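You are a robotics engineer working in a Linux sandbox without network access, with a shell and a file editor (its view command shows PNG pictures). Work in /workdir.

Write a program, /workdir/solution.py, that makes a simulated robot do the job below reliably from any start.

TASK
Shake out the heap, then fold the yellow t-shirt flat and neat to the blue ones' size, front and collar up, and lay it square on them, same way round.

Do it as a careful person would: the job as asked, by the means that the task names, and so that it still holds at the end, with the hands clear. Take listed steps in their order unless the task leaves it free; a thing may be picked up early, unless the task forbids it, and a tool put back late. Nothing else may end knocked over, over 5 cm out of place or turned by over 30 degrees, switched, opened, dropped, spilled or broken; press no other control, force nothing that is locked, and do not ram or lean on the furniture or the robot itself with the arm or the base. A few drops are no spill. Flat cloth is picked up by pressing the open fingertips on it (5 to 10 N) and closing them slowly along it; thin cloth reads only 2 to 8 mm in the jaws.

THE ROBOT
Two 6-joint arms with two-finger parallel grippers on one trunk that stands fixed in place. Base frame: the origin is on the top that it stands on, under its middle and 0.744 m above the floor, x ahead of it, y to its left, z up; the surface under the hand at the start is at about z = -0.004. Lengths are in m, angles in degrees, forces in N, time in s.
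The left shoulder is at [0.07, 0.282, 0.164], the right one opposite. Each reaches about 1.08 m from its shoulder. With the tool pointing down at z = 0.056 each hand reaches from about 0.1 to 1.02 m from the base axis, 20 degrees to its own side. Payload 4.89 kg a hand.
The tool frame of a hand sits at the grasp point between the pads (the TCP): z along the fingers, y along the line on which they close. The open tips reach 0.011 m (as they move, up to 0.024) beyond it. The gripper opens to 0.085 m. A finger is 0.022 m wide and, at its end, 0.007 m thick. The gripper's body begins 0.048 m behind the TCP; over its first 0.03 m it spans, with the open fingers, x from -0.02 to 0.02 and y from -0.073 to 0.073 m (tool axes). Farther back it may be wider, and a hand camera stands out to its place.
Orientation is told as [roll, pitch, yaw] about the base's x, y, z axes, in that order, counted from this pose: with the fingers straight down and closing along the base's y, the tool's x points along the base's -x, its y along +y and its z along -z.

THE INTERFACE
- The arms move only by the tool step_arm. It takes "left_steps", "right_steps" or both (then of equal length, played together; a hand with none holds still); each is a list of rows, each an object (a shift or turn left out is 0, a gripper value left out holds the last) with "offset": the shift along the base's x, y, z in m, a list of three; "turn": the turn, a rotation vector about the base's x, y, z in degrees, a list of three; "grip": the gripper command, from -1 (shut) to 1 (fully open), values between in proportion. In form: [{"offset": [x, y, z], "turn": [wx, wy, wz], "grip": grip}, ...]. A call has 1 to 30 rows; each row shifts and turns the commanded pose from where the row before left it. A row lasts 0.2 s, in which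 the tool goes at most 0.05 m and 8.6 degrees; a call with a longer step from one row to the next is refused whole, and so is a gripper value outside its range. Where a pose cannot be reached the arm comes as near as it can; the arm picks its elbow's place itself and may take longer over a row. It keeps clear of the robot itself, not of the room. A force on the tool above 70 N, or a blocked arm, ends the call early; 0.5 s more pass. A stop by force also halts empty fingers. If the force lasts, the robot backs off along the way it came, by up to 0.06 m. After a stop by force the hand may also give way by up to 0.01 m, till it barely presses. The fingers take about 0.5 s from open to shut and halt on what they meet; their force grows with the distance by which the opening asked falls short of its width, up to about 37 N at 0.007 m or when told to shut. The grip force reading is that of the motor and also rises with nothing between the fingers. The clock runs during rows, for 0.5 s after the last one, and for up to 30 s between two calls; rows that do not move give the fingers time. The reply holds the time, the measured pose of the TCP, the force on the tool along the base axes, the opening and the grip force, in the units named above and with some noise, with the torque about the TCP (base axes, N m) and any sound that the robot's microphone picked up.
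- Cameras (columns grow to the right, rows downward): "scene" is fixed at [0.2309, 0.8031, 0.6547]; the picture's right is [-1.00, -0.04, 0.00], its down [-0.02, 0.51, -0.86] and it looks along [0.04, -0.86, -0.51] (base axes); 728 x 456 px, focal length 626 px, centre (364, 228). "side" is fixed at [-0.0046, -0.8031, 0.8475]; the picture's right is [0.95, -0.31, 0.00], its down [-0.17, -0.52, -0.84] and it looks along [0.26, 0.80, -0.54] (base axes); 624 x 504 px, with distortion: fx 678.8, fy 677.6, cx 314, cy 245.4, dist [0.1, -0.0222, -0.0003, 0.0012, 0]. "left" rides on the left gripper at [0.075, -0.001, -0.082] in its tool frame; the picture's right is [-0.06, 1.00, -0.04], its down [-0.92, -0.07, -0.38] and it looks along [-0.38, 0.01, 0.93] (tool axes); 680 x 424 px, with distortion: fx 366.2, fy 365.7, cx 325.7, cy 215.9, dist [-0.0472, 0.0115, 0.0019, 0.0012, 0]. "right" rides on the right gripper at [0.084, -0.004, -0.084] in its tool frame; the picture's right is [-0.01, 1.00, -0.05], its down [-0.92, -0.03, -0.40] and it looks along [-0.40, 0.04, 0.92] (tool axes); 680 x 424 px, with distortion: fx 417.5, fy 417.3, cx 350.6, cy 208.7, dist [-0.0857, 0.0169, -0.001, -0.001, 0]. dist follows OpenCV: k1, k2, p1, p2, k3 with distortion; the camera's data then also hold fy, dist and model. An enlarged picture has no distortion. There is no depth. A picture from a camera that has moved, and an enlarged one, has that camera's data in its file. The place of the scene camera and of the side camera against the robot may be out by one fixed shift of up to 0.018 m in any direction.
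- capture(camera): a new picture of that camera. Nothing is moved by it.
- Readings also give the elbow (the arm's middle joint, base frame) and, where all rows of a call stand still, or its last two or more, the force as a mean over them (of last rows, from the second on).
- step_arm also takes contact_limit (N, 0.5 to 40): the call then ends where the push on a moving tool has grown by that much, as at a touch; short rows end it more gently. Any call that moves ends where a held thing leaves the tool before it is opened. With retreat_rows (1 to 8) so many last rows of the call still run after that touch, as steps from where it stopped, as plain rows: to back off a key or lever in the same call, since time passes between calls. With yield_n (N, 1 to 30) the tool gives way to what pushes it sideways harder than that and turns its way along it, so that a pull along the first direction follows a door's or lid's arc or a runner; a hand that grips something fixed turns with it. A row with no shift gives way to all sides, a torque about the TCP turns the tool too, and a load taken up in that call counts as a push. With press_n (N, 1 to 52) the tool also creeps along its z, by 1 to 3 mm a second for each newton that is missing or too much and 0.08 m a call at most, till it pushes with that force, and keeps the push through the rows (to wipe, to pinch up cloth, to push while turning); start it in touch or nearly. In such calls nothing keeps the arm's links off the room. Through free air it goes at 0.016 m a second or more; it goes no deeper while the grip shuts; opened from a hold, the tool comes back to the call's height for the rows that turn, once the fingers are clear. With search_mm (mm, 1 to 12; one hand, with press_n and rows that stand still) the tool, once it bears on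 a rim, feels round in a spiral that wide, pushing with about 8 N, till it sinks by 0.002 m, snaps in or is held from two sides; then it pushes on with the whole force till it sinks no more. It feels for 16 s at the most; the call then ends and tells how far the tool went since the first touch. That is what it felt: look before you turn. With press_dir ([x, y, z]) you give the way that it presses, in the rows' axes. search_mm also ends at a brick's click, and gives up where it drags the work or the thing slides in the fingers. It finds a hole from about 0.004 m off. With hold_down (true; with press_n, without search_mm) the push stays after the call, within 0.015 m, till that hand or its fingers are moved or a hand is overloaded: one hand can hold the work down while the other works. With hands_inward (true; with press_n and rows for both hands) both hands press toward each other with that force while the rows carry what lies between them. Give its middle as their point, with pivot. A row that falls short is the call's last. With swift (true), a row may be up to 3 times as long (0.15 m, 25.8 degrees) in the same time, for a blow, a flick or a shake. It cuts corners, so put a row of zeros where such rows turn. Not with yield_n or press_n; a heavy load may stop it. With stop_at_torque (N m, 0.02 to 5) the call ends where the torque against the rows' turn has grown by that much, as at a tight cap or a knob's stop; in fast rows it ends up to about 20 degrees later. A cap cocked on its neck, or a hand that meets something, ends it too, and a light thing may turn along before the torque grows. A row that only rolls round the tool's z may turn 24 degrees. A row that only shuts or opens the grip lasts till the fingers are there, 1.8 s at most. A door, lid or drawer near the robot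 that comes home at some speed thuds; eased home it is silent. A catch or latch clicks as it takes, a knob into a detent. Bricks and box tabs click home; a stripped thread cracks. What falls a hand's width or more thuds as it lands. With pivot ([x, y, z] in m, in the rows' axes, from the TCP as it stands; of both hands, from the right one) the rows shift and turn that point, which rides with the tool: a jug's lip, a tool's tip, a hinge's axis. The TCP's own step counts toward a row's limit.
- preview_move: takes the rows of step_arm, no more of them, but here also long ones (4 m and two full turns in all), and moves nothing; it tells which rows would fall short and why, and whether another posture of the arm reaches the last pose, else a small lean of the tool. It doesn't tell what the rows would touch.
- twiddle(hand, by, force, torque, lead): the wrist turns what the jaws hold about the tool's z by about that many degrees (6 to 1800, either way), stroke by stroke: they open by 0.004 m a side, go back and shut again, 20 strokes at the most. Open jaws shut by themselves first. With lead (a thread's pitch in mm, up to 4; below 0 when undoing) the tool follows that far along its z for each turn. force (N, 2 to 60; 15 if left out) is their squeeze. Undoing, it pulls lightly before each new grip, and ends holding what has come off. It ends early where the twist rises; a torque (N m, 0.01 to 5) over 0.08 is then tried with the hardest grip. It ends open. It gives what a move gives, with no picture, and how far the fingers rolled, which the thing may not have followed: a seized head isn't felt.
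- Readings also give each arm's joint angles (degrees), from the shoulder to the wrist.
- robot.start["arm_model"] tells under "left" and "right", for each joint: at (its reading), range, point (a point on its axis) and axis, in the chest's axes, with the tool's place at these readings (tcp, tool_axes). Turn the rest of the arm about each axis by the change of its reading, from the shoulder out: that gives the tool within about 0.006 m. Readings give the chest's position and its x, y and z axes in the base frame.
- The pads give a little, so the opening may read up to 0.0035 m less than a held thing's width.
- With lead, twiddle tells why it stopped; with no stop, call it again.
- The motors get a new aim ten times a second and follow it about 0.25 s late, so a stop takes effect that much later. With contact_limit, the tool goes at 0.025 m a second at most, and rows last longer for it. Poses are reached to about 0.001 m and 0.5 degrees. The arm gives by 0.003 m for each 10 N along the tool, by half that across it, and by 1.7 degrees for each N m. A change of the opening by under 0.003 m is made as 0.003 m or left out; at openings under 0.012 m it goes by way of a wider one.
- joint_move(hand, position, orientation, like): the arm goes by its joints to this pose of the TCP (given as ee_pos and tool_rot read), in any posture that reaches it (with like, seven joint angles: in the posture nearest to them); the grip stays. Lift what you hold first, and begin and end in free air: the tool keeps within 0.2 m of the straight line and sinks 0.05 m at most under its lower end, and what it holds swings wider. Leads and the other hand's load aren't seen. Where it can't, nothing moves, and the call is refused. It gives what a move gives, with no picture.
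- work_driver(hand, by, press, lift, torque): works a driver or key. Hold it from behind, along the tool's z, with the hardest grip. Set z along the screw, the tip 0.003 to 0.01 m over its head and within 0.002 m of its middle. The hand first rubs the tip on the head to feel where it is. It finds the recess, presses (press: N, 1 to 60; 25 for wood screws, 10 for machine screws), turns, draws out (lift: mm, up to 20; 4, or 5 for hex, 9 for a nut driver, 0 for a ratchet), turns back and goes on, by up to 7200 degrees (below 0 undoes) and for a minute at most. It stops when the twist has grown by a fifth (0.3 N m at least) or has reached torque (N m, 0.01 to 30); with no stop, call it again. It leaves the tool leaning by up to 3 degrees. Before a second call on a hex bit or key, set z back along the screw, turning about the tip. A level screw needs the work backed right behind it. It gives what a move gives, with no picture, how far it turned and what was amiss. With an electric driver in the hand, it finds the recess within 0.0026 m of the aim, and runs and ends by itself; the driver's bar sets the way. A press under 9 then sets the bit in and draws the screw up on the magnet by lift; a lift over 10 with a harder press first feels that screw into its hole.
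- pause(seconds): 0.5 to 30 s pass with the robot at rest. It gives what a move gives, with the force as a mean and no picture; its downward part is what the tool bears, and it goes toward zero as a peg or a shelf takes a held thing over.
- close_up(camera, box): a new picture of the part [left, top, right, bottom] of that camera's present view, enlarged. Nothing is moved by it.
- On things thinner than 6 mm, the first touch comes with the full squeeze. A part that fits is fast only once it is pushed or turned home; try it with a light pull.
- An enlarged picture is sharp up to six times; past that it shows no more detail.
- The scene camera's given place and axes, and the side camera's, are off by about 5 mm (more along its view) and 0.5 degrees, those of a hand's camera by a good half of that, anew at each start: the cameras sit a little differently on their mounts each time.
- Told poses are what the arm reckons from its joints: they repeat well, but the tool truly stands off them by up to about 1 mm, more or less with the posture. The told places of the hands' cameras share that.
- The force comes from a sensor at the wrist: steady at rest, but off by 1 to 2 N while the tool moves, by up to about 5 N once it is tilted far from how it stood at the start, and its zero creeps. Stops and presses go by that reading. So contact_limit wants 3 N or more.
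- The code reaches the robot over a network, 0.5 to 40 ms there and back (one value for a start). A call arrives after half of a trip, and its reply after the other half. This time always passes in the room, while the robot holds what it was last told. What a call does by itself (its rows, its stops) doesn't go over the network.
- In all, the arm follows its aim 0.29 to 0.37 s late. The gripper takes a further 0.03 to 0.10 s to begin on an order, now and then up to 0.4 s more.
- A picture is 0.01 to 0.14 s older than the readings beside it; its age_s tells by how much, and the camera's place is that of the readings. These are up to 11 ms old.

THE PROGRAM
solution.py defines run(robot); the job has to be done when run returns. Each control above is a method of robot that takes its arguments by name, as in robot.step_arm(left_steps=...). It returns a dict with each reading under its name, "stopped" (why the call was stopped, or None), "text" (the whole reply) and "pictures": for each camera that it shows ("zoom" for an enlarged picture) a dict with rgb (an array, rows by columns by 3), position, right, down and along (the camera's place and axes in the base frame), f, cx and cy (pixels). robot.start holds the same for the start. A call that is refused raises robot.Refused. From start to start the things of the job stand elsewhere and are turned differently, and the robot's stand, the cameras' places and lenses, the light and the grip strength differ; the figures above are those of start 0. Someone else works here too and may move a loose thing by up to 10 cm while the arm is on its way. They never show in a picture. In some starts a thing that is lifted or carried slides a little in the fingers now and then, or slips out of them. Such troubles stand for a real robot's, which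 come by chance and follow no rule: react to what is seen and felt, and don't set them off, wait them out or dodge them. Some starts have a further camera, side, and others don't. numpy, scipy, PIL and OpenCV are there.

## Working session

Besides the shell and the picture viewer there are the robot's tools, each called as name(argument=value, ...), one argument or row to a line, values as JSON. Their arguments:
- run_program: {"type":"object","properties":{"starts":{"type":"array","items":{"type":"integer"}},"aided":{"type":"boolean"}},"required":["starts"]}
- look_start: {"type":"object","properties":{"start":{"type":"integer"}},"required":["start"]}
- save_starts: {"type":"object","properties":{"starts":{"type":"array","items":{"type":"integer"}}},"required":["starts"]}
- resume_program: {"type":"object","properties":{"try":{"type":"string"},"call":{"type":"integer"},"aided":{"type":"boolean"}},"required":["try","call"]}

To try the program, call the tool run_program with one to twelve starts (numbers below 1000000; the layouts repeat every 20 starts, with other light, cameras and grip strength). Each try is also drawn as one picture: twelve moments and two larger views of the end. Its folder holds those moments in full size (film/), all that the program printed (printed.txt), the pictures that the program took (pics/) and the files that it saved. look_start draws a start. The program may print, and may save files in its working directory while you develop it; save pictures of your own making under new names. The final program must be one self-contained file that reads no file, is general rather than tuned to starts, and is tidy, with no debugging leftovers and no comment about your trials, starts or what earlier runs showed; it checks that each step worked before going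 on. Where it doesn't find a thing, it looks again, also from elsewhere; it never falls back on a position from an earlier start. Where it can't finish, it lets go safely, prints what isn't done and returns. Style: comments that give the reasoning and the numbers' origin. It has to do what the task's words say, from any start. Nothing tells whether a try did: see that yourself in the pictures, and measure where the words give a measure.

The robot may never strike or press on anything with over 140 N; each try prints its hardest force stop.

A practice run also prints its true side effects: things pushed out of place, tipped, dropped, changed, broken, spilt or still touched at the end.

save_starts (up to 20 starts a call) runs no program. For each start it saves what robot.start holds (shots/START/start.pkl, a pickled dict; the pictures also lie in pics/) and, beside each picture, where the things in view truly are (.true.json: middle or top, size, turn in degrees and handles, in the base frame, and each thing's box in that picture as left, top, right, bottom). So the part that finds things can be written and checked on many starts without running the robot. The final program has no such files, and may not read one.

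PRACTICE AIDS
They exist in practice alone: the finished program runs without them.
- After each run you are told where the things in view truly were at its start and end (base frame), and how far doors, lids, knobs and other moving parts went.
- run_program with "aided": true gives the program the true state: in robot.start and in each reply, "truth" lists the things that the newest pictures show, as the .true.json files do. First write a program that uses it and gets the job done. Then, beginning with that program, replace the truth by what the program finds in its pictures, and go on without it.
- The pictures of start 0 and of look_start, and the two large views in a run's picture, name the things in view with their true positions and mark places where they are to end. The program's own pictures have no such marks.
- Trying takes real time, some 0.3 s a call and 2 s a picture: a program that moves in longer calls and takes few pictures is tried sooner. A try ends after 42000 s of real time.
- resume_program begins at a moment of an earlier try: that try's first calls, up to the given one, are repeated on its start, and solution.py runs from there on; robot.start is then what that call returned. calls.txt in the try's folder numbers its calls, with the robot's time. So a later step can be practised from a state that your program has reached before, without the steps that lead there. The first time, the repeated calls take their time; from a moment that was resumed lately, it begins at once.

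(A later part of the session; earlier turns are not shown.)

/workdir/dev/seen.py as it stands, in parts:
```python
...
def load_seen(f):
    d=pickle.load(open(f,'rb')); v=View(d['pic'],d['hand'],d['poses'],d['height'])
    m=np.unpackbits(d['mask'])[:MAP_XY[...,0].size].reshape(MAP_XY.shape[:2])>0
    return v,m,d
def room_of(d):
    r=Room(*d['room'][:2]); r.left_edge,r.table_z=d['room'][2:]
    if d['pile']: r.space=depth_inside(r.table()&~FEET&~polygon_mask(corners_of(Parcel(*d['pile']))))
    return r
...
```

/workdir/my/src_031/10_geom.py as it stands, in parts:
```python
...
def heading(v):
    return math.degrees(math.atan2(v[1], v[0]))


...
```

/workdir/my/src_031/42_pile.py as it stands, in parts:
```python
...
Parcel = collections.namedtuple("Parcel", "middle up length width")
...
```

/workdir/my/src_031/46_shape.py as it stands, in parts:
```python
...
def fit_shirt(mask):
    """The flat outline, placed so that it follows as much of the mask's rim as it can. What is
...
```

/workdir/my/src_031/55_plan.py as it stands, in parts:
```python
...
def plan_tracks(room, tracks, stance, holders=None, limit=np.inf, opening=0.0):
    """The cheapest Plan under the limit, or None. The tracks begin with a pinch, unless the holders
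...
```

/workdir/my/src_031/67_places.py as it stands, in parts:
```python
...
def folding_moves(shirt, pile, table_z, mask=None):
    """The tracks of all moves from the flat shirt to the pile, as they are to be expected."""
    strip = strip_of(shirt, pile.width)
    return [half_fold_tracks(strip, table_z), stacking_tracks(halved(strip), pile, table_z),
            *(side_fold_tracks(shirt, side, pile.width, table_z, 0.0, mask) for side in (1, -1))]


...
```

View /workdir/my/m.png

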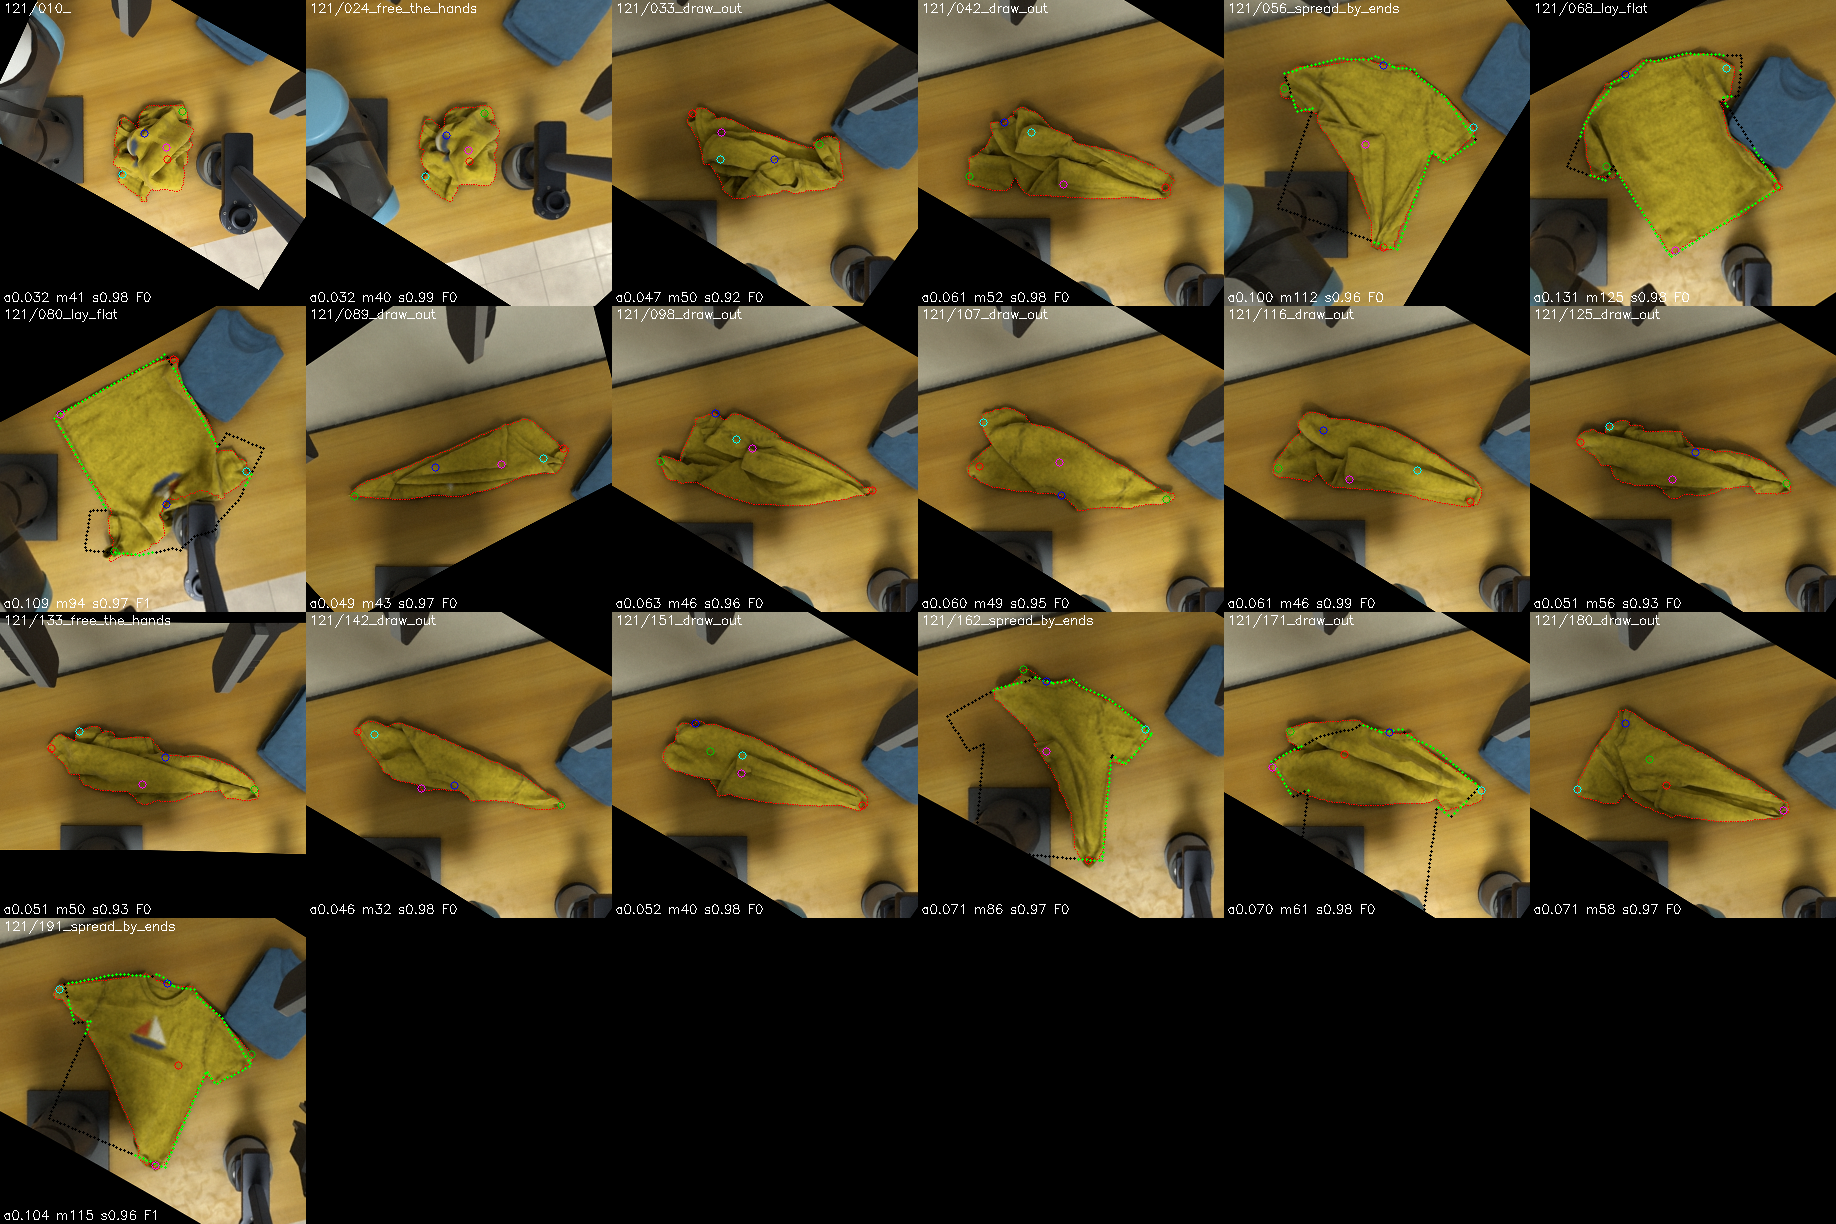

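```bash
cd /workdir && for f in $(grep -l "passed its limit" runs/*/log.txt); do echo "== $f"; grep -B1 "passed its limit" $f | grep -v '!!' | grep -v '^--' | head -6 | sed -E 's/the force on the tool passed its limit//; s/\(the readings.*//' | cut -c1-250; done; grep -c "pinch" runs/02[3]*/log.txt runs/03*/log.txt | awk -F: '{s+=$2} END {print s}'; sed -n 126,130p runs/031_start121/calls.txt | cut -c1-900
```

```text
== runs/005_start25/log.txt
stops so far: 1, the hardest at 78 N
stopped in row 1 (left hand):  at 78 N 
== runs/005_start45/log.txt
stops so far: 1, the hardest at 81 N
stopped in row 1 (left hand):  at 81 N 
== runs/014_start61/log.txt
[  671  116.3 #65]   3r l:[0.3428,0.4272,0.0185] F[-1.7,-0.4,10.8] o48.8 r:[0.187,-0.0294,0.0176] F[-0.5,-0.3,5.0] o48.0
[  692  118.1 #66]   4r l:[0.3381,0.4079,0.0214] F[0.1,-2.2,8.4] o2.9 r:[0.1945,-0.0085,0.0209] F[0.1,-0.3,2.4] o2.9 stops so far: 1, the hardest at 93 N stopped in row 4 (left hand):  at 93 N 
== runs/031_start121/log.txt
[ 1842  278.4 #127]   3r l:[0.3437,0.5471,0.0171] F[-2.8,-1.4,12.6] o49.1 r:[0.494,-0.1703,0.2502] F[-0.3,0.1,0.1] o22.1
[ 1851  279.6 #128]   5r l:[0.3448,0.5381,0.022] F[1.0,0.9,3.5] o2.3 r:[0.494,-0.1704,0.2502] F[0.0,-0.4,-0.2] o22.1 stops so far: 1, the hardest at 101 N stopped in row 4 (left hand):  at 101 N 
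462
126 277.1 s step_arm
127 278.4 s step_arm
128 279.6 s step_arm
129 280.5 s step_arm
130 282.6 s step_arm
```

```bash
cd /workdir && cut -c1-150 my/t49.txt | awk '{print}' | sort -t'|' -k2 -n | tail -28
```

```text
14 (3,16,13) pile [ 0.35 -0.35] -0 cpu 40 n 129 | 42 [ 0.37 -0.2 ] 94 gap 0.040 [14, 20, 2, 2] [1. 1. 1. 1.]
4 (19,1,9) pile [ 0.35 -0.19] 4 cpu 39 n 160 | 42 [ 0.25 -0.01] 61 gap 0.054 [15, 4, 18, 6] [1. 1. 1. 1.]
8 (14,6,4) pile [ 0.37 -0.19] 2 cpu 33 n 133 | 42 [ 0.24 -0.01] 60 gap 0.054 [12, 4, 18, 6] [1. 1. 1. 1.]
25 (10,3,17) pile [ 0.35 -0.42] -13 cpu 57 n 264 | 43 [ 0.21 -0.  ] 1 gap 0.072 [4, 35, 1, 1] [1. 1. 1. 1.]
45 (18,11,14) pile [ 0.47 -0.09] -84 cpu 28 n 75 | 43 [0.19 0.08] 15 gap -0.033 [8, 4, 10, 5] [1. 1. 1. 1.]
51 (7,18,18) pile [ 0.34 -0.38] -0 cpu 51 n 249 | 43 [0.21 0.02] 7 gap 0.075 [4, 34, 1, 2] [1. 1. 1. 1.]
17 (14,16,2) pile [ 0.24 -0.22] -40 cpu 51 n 140 | 45 [ 0.3  -0.04] 69 gap 0.053 [9, 6, 21, 3] [1.  1.  0.9 1. ]
18 (14,17,5) pile [ 0.32 -0.2 ] 8 cpu 37 n 148 | 46 [ 0.24 -0.01] 60 gap 0.046 [12, 8, 18, 6] [1. 1. 1. 1.]
52 (19,12,5) pile [ 0.32 -0.25] 2 cpu 37 n 176 | 47 [ 0.27 -0.05] 63 gap 0.066 [15, 8, 22, 3] [1.  1.  1.  0.9]
64 (10,4,1) pile [ 0.32 -0.35] -52 cpu 64 n 273 | 49 [ 0.35 -0.1 ] 67 gap 0.072 [4, 38, 2, 1] [1. 1. 1. 1.]
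78 (14,8,3) pile [ 0.3  -0.22] -10 cpu 57 n 195 | 49 [ 0.24 -0.03] 58 gap 0.057 [20, 9, 15, 4] [1. 1. 1. 1.]
53 (15,0,13) pile [ 0.33 -0.35] -22 cpu 57 n 285 | 51 [ 0.34 -0.11] 65 gap 0.076 [6, 40, 2, 1] [1. 1. 1. 1.]
6 (8,10,10) pile [ 0.46 -0.33] 11 cpu 40 n 68 | 62 [ 0.37 -0.2 ] 108 gap 0.008 [25, 4, 5, 2] [0.8 1.  0.9 1. ]
9 (8,17,19) pile [ 0.44 -0.3 ] 21 cpu 36 n 77 | 64 [ 0.36 -0.2 ] 107 gap 0.004 [29, 3, 4, 2] [0.9 1.  0.9 1. ]
10 (4,15,16) pile [ 0.43 -0.25] -74 cpu 47 n 127 | 65 [ 0.14 -0.  ] 15 gap -0.012 [28, 3, 10, 4] [0.8 1.  1.  0.9]
61 (8,7,15) pile [ 0.44 -0.38] 98 cpu 27 n 92 | 66 [ 0.37 -0.2 ] 107 gap 0.004 [29, 7, 4, 2] [1. 1. 1. 1.]
62 (8,12,11) pile [ 0.5  -0.31] 7 cpu 28 n 96 | 66 [ 0.37 -0.2 ] 108 gap -0.002 [30, 4, 3, 2] [1. 1. 1. 1.]
38 (4,9,6) pile [ 0.36 -0.26] 55 cpu 38 n 143 | 70 [ 0.2  -0.05] 59 gap 0.020 [31, 8, 12, 8] [1. 1. 1. 1.]
31 (10,18,9) pile [ 0.3  -0.42] 7 cpu 128 n 609 | 98 [0.2  0.01] 2 gap 0.082 [4, 99, 1, 1] [1. 0. 1. 1.]
43 (10,13,8) pile [ 0.32 -0.46] 23 cpu 118 n 629 | 98 [0.21 0.01] -1 gap 0.082 [4, 99, 1, 1] [1. 0. 1. 1.]
46 (10,18,4) pile [ 0.3  -0.42] -0 cpu 119 n 621 | 99 [0.2 0. ] 2 gap 0.082 [4, 99, 1, 1] [1. 0. 1. 1.]
34 (1,0,2) pile [ 0.33 -0.16] -26 cpu 79 n 173 | 102 [ 0.19 -0.02] 60 gap -0.015 [29, 9, 13, 10] [1.  1.  1.  0.9]
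57 (1,13,16) pile [ 0.29 -0.18] -72 cpu 52 n 135 | 104 [ 0.18 -0.02] 58 gap -0.009 [37, 7, 12, 10] [1.  1.  0.9 0.9]
47 (1,14,10) pile [ 0.32 -0.12] -7 cpu 60 n 162 | 105 [0.11 0.14] -12 gap -0.038 [49, 4, 6, 6] [0.8 1.  0.9 0.8]
69 (1,11,13) pile [ 0.4  -0.02] -1 cpu 65 n 94 | 105 [0.22 0.26] -96 gap -0.058 [29, 8, 3, 1] [1.  0.8 1.  0.9]
72 (1,2,9) pile [ 0.34 -0.14] 23 cpu 67 n 102 | 111 [0.19 0.01] 62 gap -0.002 [29, 8, 13, 16] [1.  1.  0.8 0.9]
77 (1,15,12) pile [ 0.39 -0.04] -17 cpu 74 n 118 | 113 [0.23 0.25] -97 gap -0.064 [35, 7, 3, 1] [1.  0.8 1.  1. ]
42 (1,15,13) pile [ 0.39 -0.04] -1 cpu 67 n 93 | 120 [0.21 0.25] -96 gap -0.057 [42, 14, 3, 3] [1.  0.9 1.  1. ]
```

```bash
cd /workdir && python3 dev/t42.py runs/031_* | cut -c1-190 | grep -v '^$'; python3 dev/seen.py 7 0.33 0.8 runs/031_start120/seen_0*yellow_{spread,lay}* runs/031_start120/seen_1*yellow_lay* runs/031_start137/seen_0*yellow_{spread,lay}* runs/031_start137/seen_1*yellow_lay*
```

```text
031_start120 53 spr area 0.097 m 101 size 0.95 F1 body 0.52 gap 176 hemgap 176 shgap  10 sleeves 253 226 crease  1.1 neck [ 5. 27.] hem [-170.  -95.]
031_start120 64 sh  area 0.128 m 129 size 0.97 F0 body 0.82 gap  39 hemgap  39 shgap   7 sleeves 181 235 crease  0.4 neck [  8. -22.] hem [ 156. -109.]
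031_start120 75 sh  area 0.140 m 142 size 1.00 F0 body 1.00 gap  14 hemgap  12 shgap  12 sleeves 221 199 crease  0.0 neck [-1. -5.] hem [ 164. -139.]
031_start120 86 hem area 0.140 m 137 size 1.01 F0 body 1.00 gap   9 hemgap   9 shgap  13 sleeves 212 195 crease  0.0 neck [ 2. -4.] hem [ 159. -151.]
031_start120 99 sh  area 0.145 m 152 size 1.02 F0 body 1.00 gap  13 hemgap   6 shgap  13 sleeves 222 222 crease  0.0 neck [ 1. -4.] hem [ 157. -150.]
031_start120 110 hem area 0.144 m 145 size 1.02 F0 body 1.00 gap  11 hemgap  11 shgap   8 sleeves 203 211 crease  0.0 neck [ 5. -7.] hem [ 166. -151.]
031_start120 121 sh  area 0.148 m 150 size 1.02 F0 body 1.00 gap  12 hemgap   9 shgap  12 sleeves 219 215 crease  0.0 neck [ 6. -7.] hem [ 162. -154.]
031_start120 150 spr area 0.085 m  61 size 0.98 F1 body 0.28 gap 225 hemgap 225 shgap  14 sleeves 234 221 crease  0.0 neck [17. 91.] hem [-209. -132.]
031_start120 180 spr area 0.081 m  80 size 0.96 F0 body 0.53 gap 184 hemgap  11 shgap 196 sleeves 228 160 crease  0.0 neck [ 50. 152.] hem [ 130. -134.]
031_start121 56 spr area 0.100 m 112 size 0.96 F0 body 0.58 gap 186 hemgap 186 shgap  10 sleeves 231 239 crease 22.0 neck [  5. -27.] hem [116.  -4.]
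031_start121 68 sh  area 0.131 m 125 size 0.98 F0 body 0.88 gap  33 hemgap   8 shgap  11 sleeves 215 206 crease  0.0 neck [ -9. -11.] hem [ 148. -135.]
031_start121 80 hem area 0.109 m  94 size 0.97 F1 body 0.73 gap  89 hemgap  13 shgap  40 sleeves 204 191 crease 23.1 neck [100.  23.] hem [-162.  133.]
031_start121 162 spr area 0.071 m  86 size 0.97 F0 body 0.53 gap 233 hemgap 233 shgap  45 sleeves 234 136 crease  4.8 neck [  0. -16.] hem [118.  -2.]
031_start121 191 spr area 0.104 m 115 size 0.96 F1 body 0.61 gap 166 hemgap 166 shgap  10 sleeves 238 254 crease  3.3 neck [  4. -18.] hem [ 82. 126.]
031_start122 55 spr area 0.097 m  95 size 0.95 F1 body 0.44 gap 171 hemgap 171 shgap  13 sleeves 229 241 crease  1.2 neck [  6. -34.] hem [ 66. 178.]
031_start122 68 sh  area 0.132 m 134 size 0.97 F0 body 0.98 gap  21 hemgap  13 shgap  15 sleeves 213 199 crease  1.0 neck [-2.  5.] hem [ 134. -155.]
031_start122 119 spr area 0.079 m  54 size 0.91 F0 body 0.46 gap 123 hemgap  32 shgap 140 sleeves 123 145 crease  2.4 neck [ 118. -114.] hem [109. -92.]
031_start122 150 spr area 0.086 m  84 size 0.96 F0 body 0.41 gap 205 hemgap 205 shgap   5 sleeves 229 247 crease  7.4 neck [  5. -25.] hem [ 98. 177.]
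031_start122 161 sh  area 0.137 m 155 size 0.99 F1 body 0.99 gap  14 hemgap   9 shgap  10 sleeves 196 242 crease  0.0 neck [  7. -11.] hem [-143.  163.]
031_start122 173 hem area 0.144 m 161 size 1.01 F0 body 1.00 gap  11 hemgap  11 shgap   9 sleeves 242 226 crease 12.2 neck [-2.  8.] hem [ 156. -153.]
031_start123 51 spr area 0.058 m  51 size 0.93 F0 body 0.40 gap 184 hemgap 184 shgap 113 sleeves 149 171 crease 17.0 neck [390. 130.] hem [-161. -157.]
031_start123 80 spr area 0.064 m  53 size 0.96 F0 body 0.32 gap 155 hemgap 141 shgap 132 sleeves 153 236 crease 41.8 neck [367. 144.] hem [-135. -110.]
031_start123 101 sh  area 0.148 m 161 size 1.01 F0 body 1.00 gap  10 hemgap  10 shgap  14 sleeves 228 246 crease  0.0 neck [7. 1.] hem [ 153. -142.]
031_start124 49 spr area 0.077 m  59 size 0.96 F0 body 0.29 gap 147 hemgap 147 shgap 124 sleeves 231 191 crease 31.7 neck [12. 41.] hem [  -2. -178.]
031_start124 62 spr area 0.084 m  95 size 0.91 F1 body 0.43 gap 191 hemgap 191 shgap  11 sleeves 216 252 crease 39.0 neck [  2. -39.] hem [ 49. 185.]
031_start124 73 sh  area 0.134 m 140 size 0.98 F0 body 0.89 gap  47 hemgap  47 shgap   8 sleeves 217 235 crease  5.4 neck [2. 9.] hem [ 122. -121.]
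031_start124 84 sh  area 0.140 m 136 size 0.99 F0 body 0.97 gap  16 hemgap  16 shgap  19 sleeves 212 226 crease  0.6 neck [-1.  9.] hem [ 123. -142.]
031_start127 51 spr area 0.109 m 118 size 0.99 F1 body 0.58 gap 168 hemgap 168 shgap  10 sleeves 237 252 crease  0.0 neck [  8. -14.] hem [ 69. 133.]
031_start127 62 sh  area 0.137 m 155 size 0.99 F0 body 0.99 gap  12 hemgap  11 shgap  12 sleeves 230 205 crease  6.1 neck [9. 8.] hem [ 142. -143.]
031_start128 55 spr area 0.121 m 116 size 1.01 F1 body 0.56 gap 155 hemgap 155 shgap   6 sleeves 247 248 crease  3.9 neck [ 2. -3.] hem [ 91. 104.]
031_start128 66 sh  area 0.146 m 161 size 1.01 F0 body 1.00 gap   8 hemgap   7 shgap   9 sleeves 220 236 crease  0.0 neck [6. 6.] hem [ 155. -138.]
031_start129 58 spr area 0.116 m 110 size 1.05 F0 body 0.70 gap 132 hemgap   9 shgap 105 sleeves 230 248 crease  0.0 neck [122. -26.] hem [ 165. -152.]
031_start129 70 hem area 0.144 m 133 size 1.03 F0 body 1.00 gap   8 hemgap   8 shgap   8 sleeves 199 198 crease  0.0 neck [ 6. -3.] hem [ 161. -149.]
031_start134 53 spr area 0.117 m 125 size 0.99 F0 body 0.64 gap 161 hemgap 161 shgap   8 sleeves 247 238 crease 30.3 neck [-1.  5.] hem [ -91. -128.]
031_start134 65 sh  area 0.146 m 157 size 1.02 F0 body 1.00 gap  10 hemgap   6 shgap   7 sleeves 211 237 crease  0.5 neck [ 0. -0.] hem [ 151. -150.]
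031_start134 128 spr area 0.108 m  98 size 1.03 F0 body 0.68 gap 139 hemgap   8 shgap 117 sleeves 244 248 crease  1.5 neck [235.  -1.] hem [-137.  153.]
031_start134 140 hem area 0.145 m 151 size 1.02 F1 body 1.00 gap   9 hemgap   6 shgap  12 sleeves 207 247 crease  0.2 neck [3. 1.] hem [-149.  151.]
031_start134 152 sh  area 0.143 m 150 size 1.02 F0 body 1.00 gap  12 hemgap   7 shgap  20 sleeves 245 191 crease  0.0 neck [ 6. -5.] hem [ 146. -152.]
031_start137 53 spr area 0.103 m 102 size 0.91 F1 body 0.54 gap 137 hemgap 137 shgap   9 sleeves 246 227 crease 15.7 neck [ 1. 30.] hem [-101.   -4.]
031_start137 64 sh  area 0.126 m 129 size 0.96 F0 body 0.93 gap  17 hemgap  17 shgap  14 sleeves 200 178 crease  0.2 neck [  8. -21.] hem [ 145. -124.]
031_start137 75 hem area 0.133 m 125 size 0.96 F0 body 0.86 gap  35 hemgap  17 shgap   9 sleeves 207 203 crease  0.0 neck [  9. -18.] hem [ 157. -119.]
031_start137 87 sh  area 0.140 m 138 size 1.01 F0 body 1.00 gap  13 hemgap   8 shgap   9 sleeves 208 201 crease  0.1 neck [ 2. -8.] hem [ 155. -144.]
031_start137 99 hem area 0.143 m 144 size 1.02 F0 body 1.00 gap  11 hemgap   7 shgap   8 sleeves 208 204 crease  0.0 neck [ 5. -7.] hem [ 155. -146.]
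031_start137 111 sh  area 0.145 m 149 size 1.02 F0 body 1.00 gap  12 hemgap   6 shgap   9 sleeves 218 206 crease  0.0 neck [ 2. -5.] hem [ 151. -149.]
031_start137 122 hem area 0.145 m 146 size 1.02 F0 body 1.00 gap  11 hemgap   9 shgap   5 sleeves 213 206 crease  0.0 neck [ 4. -2.] hem [ 156. -147.]
031_start137 150 spr area 0.067 m  56 size 0.92 F0 body 0.31 gap 192 hemgap 192 shgap  48 sleeves 144 217 crease 12.4 neck [  47. -177.] hem [143. 112.]
031_start137 186 spr area 0.087 m  83 size 0.94 F0 body 0.55 gap 151 hemgap  11 shgap 165 sleeves 148 220 crease 11.4 neck [ -0. -32.] hem [-83.  78.]
031_start138 53 spr area 0.089 m  80 size 0.99 F0 body 0.47 gap 221 hemgap 221 shgap  30 sleeves 211 237 crease 24.9 neck [1. 9.] hem [-143. -169.]
031_start138 89 spr area 0.086 m  81 size 1.02 F0 body 0.45 gap 252 hemgap 252 shgap  10 sleeves 247 241 crease  0.0 neck [ 1. -8.] hem [101. 124.]
031_start138 100 sh  area 0.079 m  68 size 0.94 F0 body 0.58 gap 107 hemgap  32 shgap 142 sleeves 166 155 crease 25.7 neck [176. 150.] hem [-132.  146.]
031_start138 129 spr area 0.106 m 104 size 1.04 F0 body 0.69 gap 147 hemgap   7 shgap 124 sleeves 231 245 crease  9.0 neck [231. -10.] hem [ 154. -152.]
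031_start138 141 hem area 0.143 m 137 size 1.02 F0 body 1.00 gap  12 hemgap   8 shgap   5 sleeves 199 201 crease  0.0 neck [ 5. -4.] hem [ 164. -148.]
031_start139 52 spr area 0.088 m  68 size 0.92 F1 body 0.30 gap 153 hemgap 153 shgap  16 sleeves 248 224 crease  8.7 neck [ 8. 33.] hem [-61. -57.]
031_start139 81 spr area 0.091 m 100 size 0.95 F0 body 0.49 gap 187 hemgap 187 shgap   6 sleeves 234 250 crease 33.4 neck [  2. -20.] hem [143.  22.]
031_start139 92 sh  area 0.138 m 157 size 0.99 F0 body 1.00 gap  14 hemgap   9 shgap  14 sleeves 199 235 crease  0.0 neck [ -2. -17.] hem [ 150. -142.]
```

View /workdir/my/m.png

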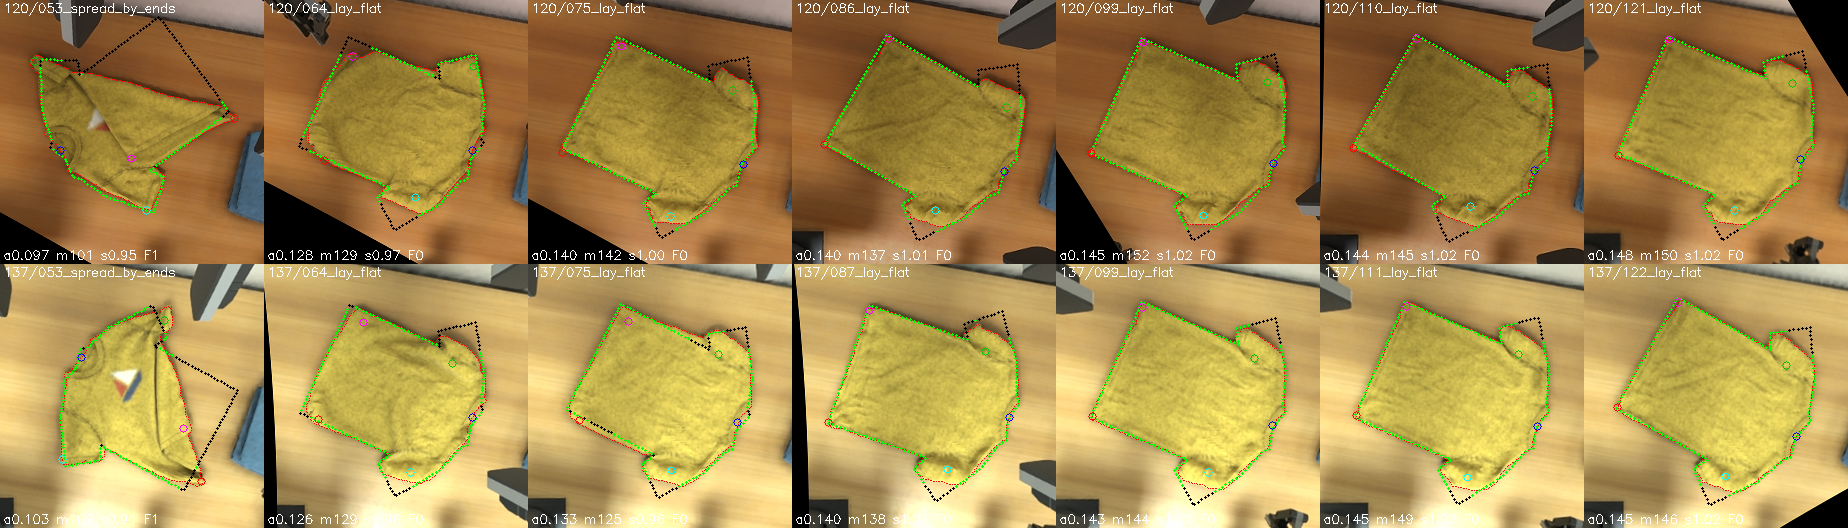

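```bash
cd /workdir && cat > /tmp/t.py <<'E'
exec(open('/workdir/dev/seen.py').read().split("if __name__")[0])
for f in sorted(glob.glob('runs/031_start120/seen_*lay_flat*')+glob.glob('runs/031_start137/seen_*lay_flat*')+glob.glob('runs/031_start121/seen_068*')):
    v,m,d=load_seen(f); room=room_of(d); P=Parcel(*d['pile']); s=fit_shirt(m)
    print(f,round(s.size,3),P.middle,round(heading(P.up)),round(P.width,3),[[(lambda q: round(q.cost) if q else 99)(plan_tracks(room,tr,d['stance'])) for tr in folding_moves(x,P,room.table_z,k)] for x,k in ((s,m),(s._replace(size=1.0),None))])
E
python3 /tmp/t.py; grep -E "best_laying" runs/031_start120/log.txt | cut -c1-250 | sed -n 4,6p; cat dev/t33.py
```

```text
runs/031_start120/seen_064_yellow_lay_flat.pkl 0.966 [ 0.305 -0.329] -15 0.172 [[6, 99, 1, 1], [6, 99, 2, 1]]
runs/031_start120/seen_075_yellow_lay_flat.pkl 1.001 [ 0.305 -0.329] -15 0.172 [[6, 99, 2, 1], [6, 99, 2, 1]]
runs/031_start120/seen_086_yellow_lay_flat.pkl 1.01 [ 0.305 -0.329] -15 0.172 [[7, 99, 1, 1], [7, 99, 3, 1]]
runs/031_start120/seen_099_yellow_lay_flat.pkl 1.016 [ 0.305 -0.329] -15 0.172 [[6, 99, 1, 1], [6, 99, 4, 1]]
runs/031_start120/seen_110_yellow_lay_flat.pkl 1.016 [ 0.305 -0.329] -15 0.172 [[6, 99, 1, 1], [6, 99, 2, 1]]
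runs/031_start120/seen_121_yellow_lay_flat.pkl 1.024 [ 0.305 -0.329] -15 0.172 [[6, 99, 1, 1], [6, 99, 4, 1]]
runs/031_start121/seen_068_yellow_lay_flat.pkl 0.977 [ 0.361 -0.069] -34 0.173 [[29, 26, 13, 4], [29, 26, 12, 15]]
runs/031_start137/seen_064_yellow_lay_flat.pkl 0.958 [ 0.317 -0.337] -21 0.175 [[4, 36, 1, 1], [4, 99, 2, 1]]
runs/031_start137/seen_075_yellow_lay_flat.pkl 0.959 [ 0.317 -0.337] -21 0.175 [[6, 36, 1, 1], [6, 99, 2, 1]]
runs/031_start137/seen_087_yellow_lay_flat.pkl 1.006 [ 0.317 -0.337] -21 0.175 [[4, 99, 1, 1], [4, 99, 1, 1]]
runs/031_start137/seen_099_yellow_lay_flat.pkl 1.018 [ 0.317 -0.337] -21 0.175 [[6, 99, 1, 1], [6, 99, 2, 1]]
runs/031_start137/seen_111_yellow_lay_flat.pkl 1.017 [ 0.317 -0.337] -21 0.175 [[6, 99, 1, 1], [6, 99, 2, 1]]
runs/031_start137/seen_122_yellow_lay_flat.pkl 1.02 [ 0.317 -0.337] -21 0.175 [[6, 99, 1, 1], [6, 99, 2, 1]]
[  889   95.3 #53] == best_laying [[1.599, ['left', 'right'], '<(11, 2, 6)>'], [[[[0.477, 0.247], [-0.254, 0.967], 0.028, 0.0], [[0.275, 0.084], [-0.851, 0.525], 0.028, 0.0]], [0.35, -0.071], [-0.465, -0.885]]] cpu 1.9
[ 1039  144.1 #64] == best_laying [[1.443, ['right', 'left'], '<(11, 2, 6)>'], [[[[0.464, -0.147], [-0.05, -0.999], 0.028, 0.0], [[0.225, -0.033], [-0.725, -0.689], 0.028, 0.0]], [0.346, -0.063], [-0.51, -0.86]]] cpu 1.8
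[ 1220  168.5 #75] == best_laying [[2.633, ['left', 'right'], '<(11, 2, 6)>'], [[[[0.405, 0.336], [0.433, 0.901], 0.028, 0.0], [[0.642, 0.217], [0.433, 0.901], 0.028, 0.0]], [0.511, 0.227], [0.499, 0.867]]] cpu 1.9
exec(open('/workdir/dev/seen.py').read().split("if __name__")[0])
for run in sorted(sys.argv[1:]):
    A=sorted(glob.glob(f'{run}/seen_*'))
    for i,f in enumerate(A):
        d=pickle.load(open(f,'rb'))
        if 'yellow_stack' not in f or d['height']<0.03: continue
        P=Parcel(*d['pile']); Y=[g for g in A[:i] if 'yellow' in g]; v,m,dd=load_seen(Y[-1]); room=room_of(d)
        t=dd['truth']['shirt']; parcel=fit_parcel(m,np.array(t['neck'][:2])-MAP_XY[m].mean(0))
        tr=stacking_tracks(parcel,P,room.table_z,m); plan=plan_tracks(room,tr,pickle.load(open(A[i-1],'rb'))['stance'])
        ax=np.array([P.up,perp(P.up)]).T; bx=np.array([parcel.up,perp(parcel.up)]).T
        print(f[5:27],round(plan.cost,1),'turn',round(tr[0,-1,3]-tr[0,0,3]),'bites',np.round(2*np.linalg.norm(tr[:,1,:2]-tr[:,0,:2],axis=1)-0.016,3),'parcel',round(parcel.length,3),round(parcel.width,3),'neck',(t['neck'][:2]-parcel.middle)@bx,'hem',(np.array(t['own_corners'])[:2,:2]-parcel.middle)@bx[:,0],'held',(tr[:,1,:2]-parcel.middle)@bx)
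        for h,t in zip(plan.hands,tr):
            st=by_hand(plan.stances)[h][1:-1]; sw=direction(t[:,3]); print('   ',h[0],'side',np.round(np.vecdot(st[:,4:],sw)).astype(int)[1:],'ahead',np.round(np.vecdot(st[:,4:],perp(sw))).astype(int)[1:],'tips',((t[-2:,:2]-P.middle)@ax).ravel(),t[-2:,2]-room.table_z)
        b=d['truth']['pile']; print('   pile true',(np.array(b['centre'][:2])-P.middle)@ax,{k:v for k,v in b.items() if k not in('name','centre')})
```

```bash
cd /workdir && python3 dev/ends.py runs/031_* 2>&1 | cut -c1-260; python3 dev/t36.py runs/031_* | cut -c1-170; python3 dev/t46.py runs/031_* | grep median; for s in 123 127 128 129 138 139; do grep -E "cap (left|right) (obl|pat|obp)" runs/031_start$s/log.txt | awk -v s=$s '{printf "%s %s %s; ", s, $(NF-17), $NF} END {print ""}'; done
```

```text
031_start123/seen_156_ mid [-0.002 -0.001] turn 1.0 dsize [0.005 0.001] corner 0.006 fill 0.97 print [-0.153 -0.011] thick 0.039 neck [ 0.098 -0.001] hem [0.077 0.084] cen [-0.013  0.   ]
031_start124/seen_132_ mid [ 0.009 -0.005] turn 1.0 dsize [0.012 0.018] corner 0.017 fill 0.89 print [-0.136 -0.005] thick 0.034 neck [0.115 0.004] hem [0.075 0.086] cen [-0.003  0.004]
031_start124/seen_134_ mid [ 0.007 -0.007] turn -1.5 dsize [0.016 0.016] corner 0.018 fill 0.9 print [-0.138  0.005] thick 0.034 neck [0.115 0.004] hem [0.075 0.086] cen [-0.003  0.004]
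031_start127/seen_100_ mid [ 0.001 -0.003] turn 0.5 dsize [0.005 0.008] corner 0.008 fill 0.93 print [-0.138 -0.008] thick 0.035 neck [ 0.092 -0.003] hem [0.073 0.066] cen [-0.013 -0.   ]
031_start128/seen_119_ mid [-0.     0.005] turn 2.0 dsize [0.006 0.009] corner 0.013 fill 0.93 print [-0.148 -0.012] thick 0.033 neck [0.097 0.004] hem [0.092 0.086] cen [-0.014  0.003]
031_start129/seen_108_ mid [-0.003 -0.002] turn 0.0 dsize [ 0.006 -0.002] corner 0.006 fill 0.95 print [-0.138 -0.015] thick 0.037 neck [ 0.104 -0.005] hem [0.098 0.083] cen [-0.011  0.005]
031_start134/seen_193_ mid [0.007 0.003] turn 4.0 dsize [ 0.002 -0.02 ] corner 0.02 fill 0.97 print [-0.129 -0.04 ] thick 0.041 neck [ 0.113 -0.009] hem [0.094 0.097] cen [-0.006  0.004]
031_start138/seen_186_ mid [ 0.002 -0.001] turn -1.5 dsize [ 0. -0.] corner 0.004 fill 0.96 print [-0.137 -0.016] thick 0.033 neck [ 0.103 -0.008] hem [0.11  0.087] cen [-0.009  0.001]
031_start122/seen_08 strip mid [ 1  -8] turn -0.5 dl   9 dw  15 corner  18 stick 14 fill 0.95 crease 99.6 49.3 neck   2
031_start122/seen_19 strip mid [-4  2] turn -0.8 dl   1 dw  -2 corner   6 stick  4 fill 0.96 crease 107.1 55.7 neck  -8
031_start123/seen_11 strip mid [-6   3] turn  0.0 dl  -3 dw   4 corner   8 stick  6 fill 0.96 crease 119.7 55.1 neck  -5
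031_start124/seen_10 strip mid [ 1 -1] turn  0.7 dl   9 dw  -7 corner   8 stick  8 fill 0.97 crease 122.5 65.9 neck  -8
031_start127/seen_08 strip mid [-4 -1] turn -1.1 dl   3 dw   1 corner   8 stick  6 fill 0.96 crease 84.8 41.7 neck  -3
031_start128/seen_08 strip mid [-0  5 ] turn  1.1 dl   5 dw   2 corner  10 stick  6 fill 0.97 crease 94.0 46.9 neck -12
031_start129/seen_08 strip mid [-1  1] turn -0.7 dl   1 dw -15 corner  12 stick  6 fill 0.98 crease 108.5 48.8 neck   4
031_start134/seen_08 strip mid [0 5 ] turn  0.2 dl   7 dw -10 corner  12 stick  7 fill 0.98 crease 74.0 32.1 neck  -3
031_start134/seen_17 strip mid [ -4 -11] turn -3.0 dl   7 dw -18 corner  32 stick 10 fill 0.94 crease 52.4 19.0 neck  16
031_start138/seen_15 strip mid [-2  1] turn -1.3 dl   1 dw  -4 corner   8 stick  7 fill 0.98 crease 93.4 55.3 neck   6
031_start139/seen_10 strip mid [-5  0 ] turn  0.5 dl  17 dw  -3 corner  15 stick  4 fill 0.96 crease 87.2 35.9 neck  10
031_start123/seen_14 parcel mid [20  2] turn  0.5 dl  64 dw   2 corner  54 stick  4 fill 0.86 crease 17.2  1.7 neck  -5
031_start124/seen_11 parcel mid [-6 -0] turn -7.5 dl  -2 dw   3 corner  20 stick  3 fill 0.94 crease 19.7  3.5 neck   1
031_start127/seen_08 parcel mid [-7 -0 ] turn  1.0 dl  -9 dw  -1 corner  13 stick  4 fill 0.98 crease  6.6  0.0 neck  -4
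031_start128/seen_10 parcel mid [-10  -1] turn  0.5 dl   2 dw   4 corner  12 stick  2 fill 0.98 crease 11.7  0.0 neck  -5
031_start129/seen_09 parcel mid [-1 -2] turn  0.5 dl   3 dw -12 corner   5 stick  2 fill 0.99 crease  2.9  0.0 neck   5
031_start134/seen_09 parcel mid [ 9 18] turn  1.5 dl  20 dw  26 corner  39 stick  9 fill 0.80 crease  5.2  3.5 neck -22
031_start134/seen_18 parcel mid [0 0] turn  3.5 dl -13 dw -15 corner  12 stick  6 fill 0.98 crease 22.1  3.6 neck  12
031_start138/seen_17 parcel mid [-5  1] turn  1.0 dl   4 dw  -2 corner   9 stick  3 fill 0.98 crease  2.2  0.0 neck   4
031_start139/seen_11 parcel mid [-5   1] turn  6.0 dl  -5 dw  -2 corner  18 stick  2 fill 0.94 crease  9.2  0.2 neck  -1
031_start123/seen_15 top mid [-2 -1] turn  1.0 dl   5 dw   1 corner   6 stick  4 fill 0.97 crease  3.2  0.0 neck  -1
031_start123/seen_16 top mid [-1 -2] turn  2.5 dl   6 dw   3 corner   9 stick  6 fill 0.98 crease  5.1  0.0 neck  -3
031_start124/seen_13 top mid [ 8 -5] turn  1.0 dl  12 dw  18 corner  17 stick  6 fill 0.89 crease 13.1  3.5 neck   7
031_start124/seen_13 top mid [ 7 -7] turn -1.5 dl  16 dw  16 corner  18 stick  8 fill 0.90 crease 16.6  5.7 neck  14
031_start124/seen_14 top mid [ 4 -1] turn -3.5 dl  18 dw  15 corner  19 stick  8 fill 0.90 crease 11.1  1.3 neck  12
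031_start127/seen_10 top mid [ 1 -3] turn  0.5 dl   5 dw   8 corner   8 stick  4 fill 0.93 crease  7.6  0.0 neck  -0
031_start127/seen_10 top mid [-0 -3] turn  0.5 dl  10 dw   9 corner   8 stick  6 fill 0.93 crease  4.3  0.0 neck  -1
031_start128/seen_11 top mid [-0  4] turn  2.0 dl   6 dw   9 corner  13 stick  6 fill 0.93 crease  6.8  0.4 neck  -4
031_start128/seen_12 top mid [-2  5] turn  2.0 dl   9 dw   9 corner  14 stick  7 fill 0.93 crease  0.0  0.0 neck  -4
031_start129/seen_10 top mid [-2 -1] turn  0.0 dl   6 dw  -2 corner   6 stick  4 fill 0.95 crease 15.7  4.8 neck  -3
031_start129/seen_11 top mid [-0 -0 ] turn -1.5 dl   9 dw  -0 corner   7 stick  6 fill 0.95 crease  4.5  1.1 neck  -0
031_start134/seen_19 top mid [7 2] turn  4.0 dl   2 dw -20 corner  20 stick  4 fill 0.97 crease  1.3  0.0 neck -19
031_start138/seen_18 top mid [ 1  -0] turn -1.5 dl   0 dw  -0 corner   4 stick  8 fill 0.96 crease 16.0  1.5 neck  -5
strip median [ -6.  -5.  -5.  -6.  -9. -10. -15.]
parcel median [-12.  -5.  -4.  -0.]
top median [ -0.   8.  -3. -11.]
blue median [ 2.  2. -1. -4.]
123 obl 0.073; 123 obl 0.073; 123 pat 0.068; 123 obp 0.068; 123 obp 0.068; 
127 obl 0.07; 127 obl 0.07; 127 pat 0.066; 127 obp 0.066; 127 obp 0.066; 
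128 obl 0.065; 128 obl 0.065; 128 pat 0.063; 128 obp 0.063; 128 obp 0.063; 
129 obl 0.071; 129 obl 0.071; 129 pat 0.065; 129 obp 0.065; 129 obp 0.065; 

139 obl 0.067; 139 obl 0.067; 
```

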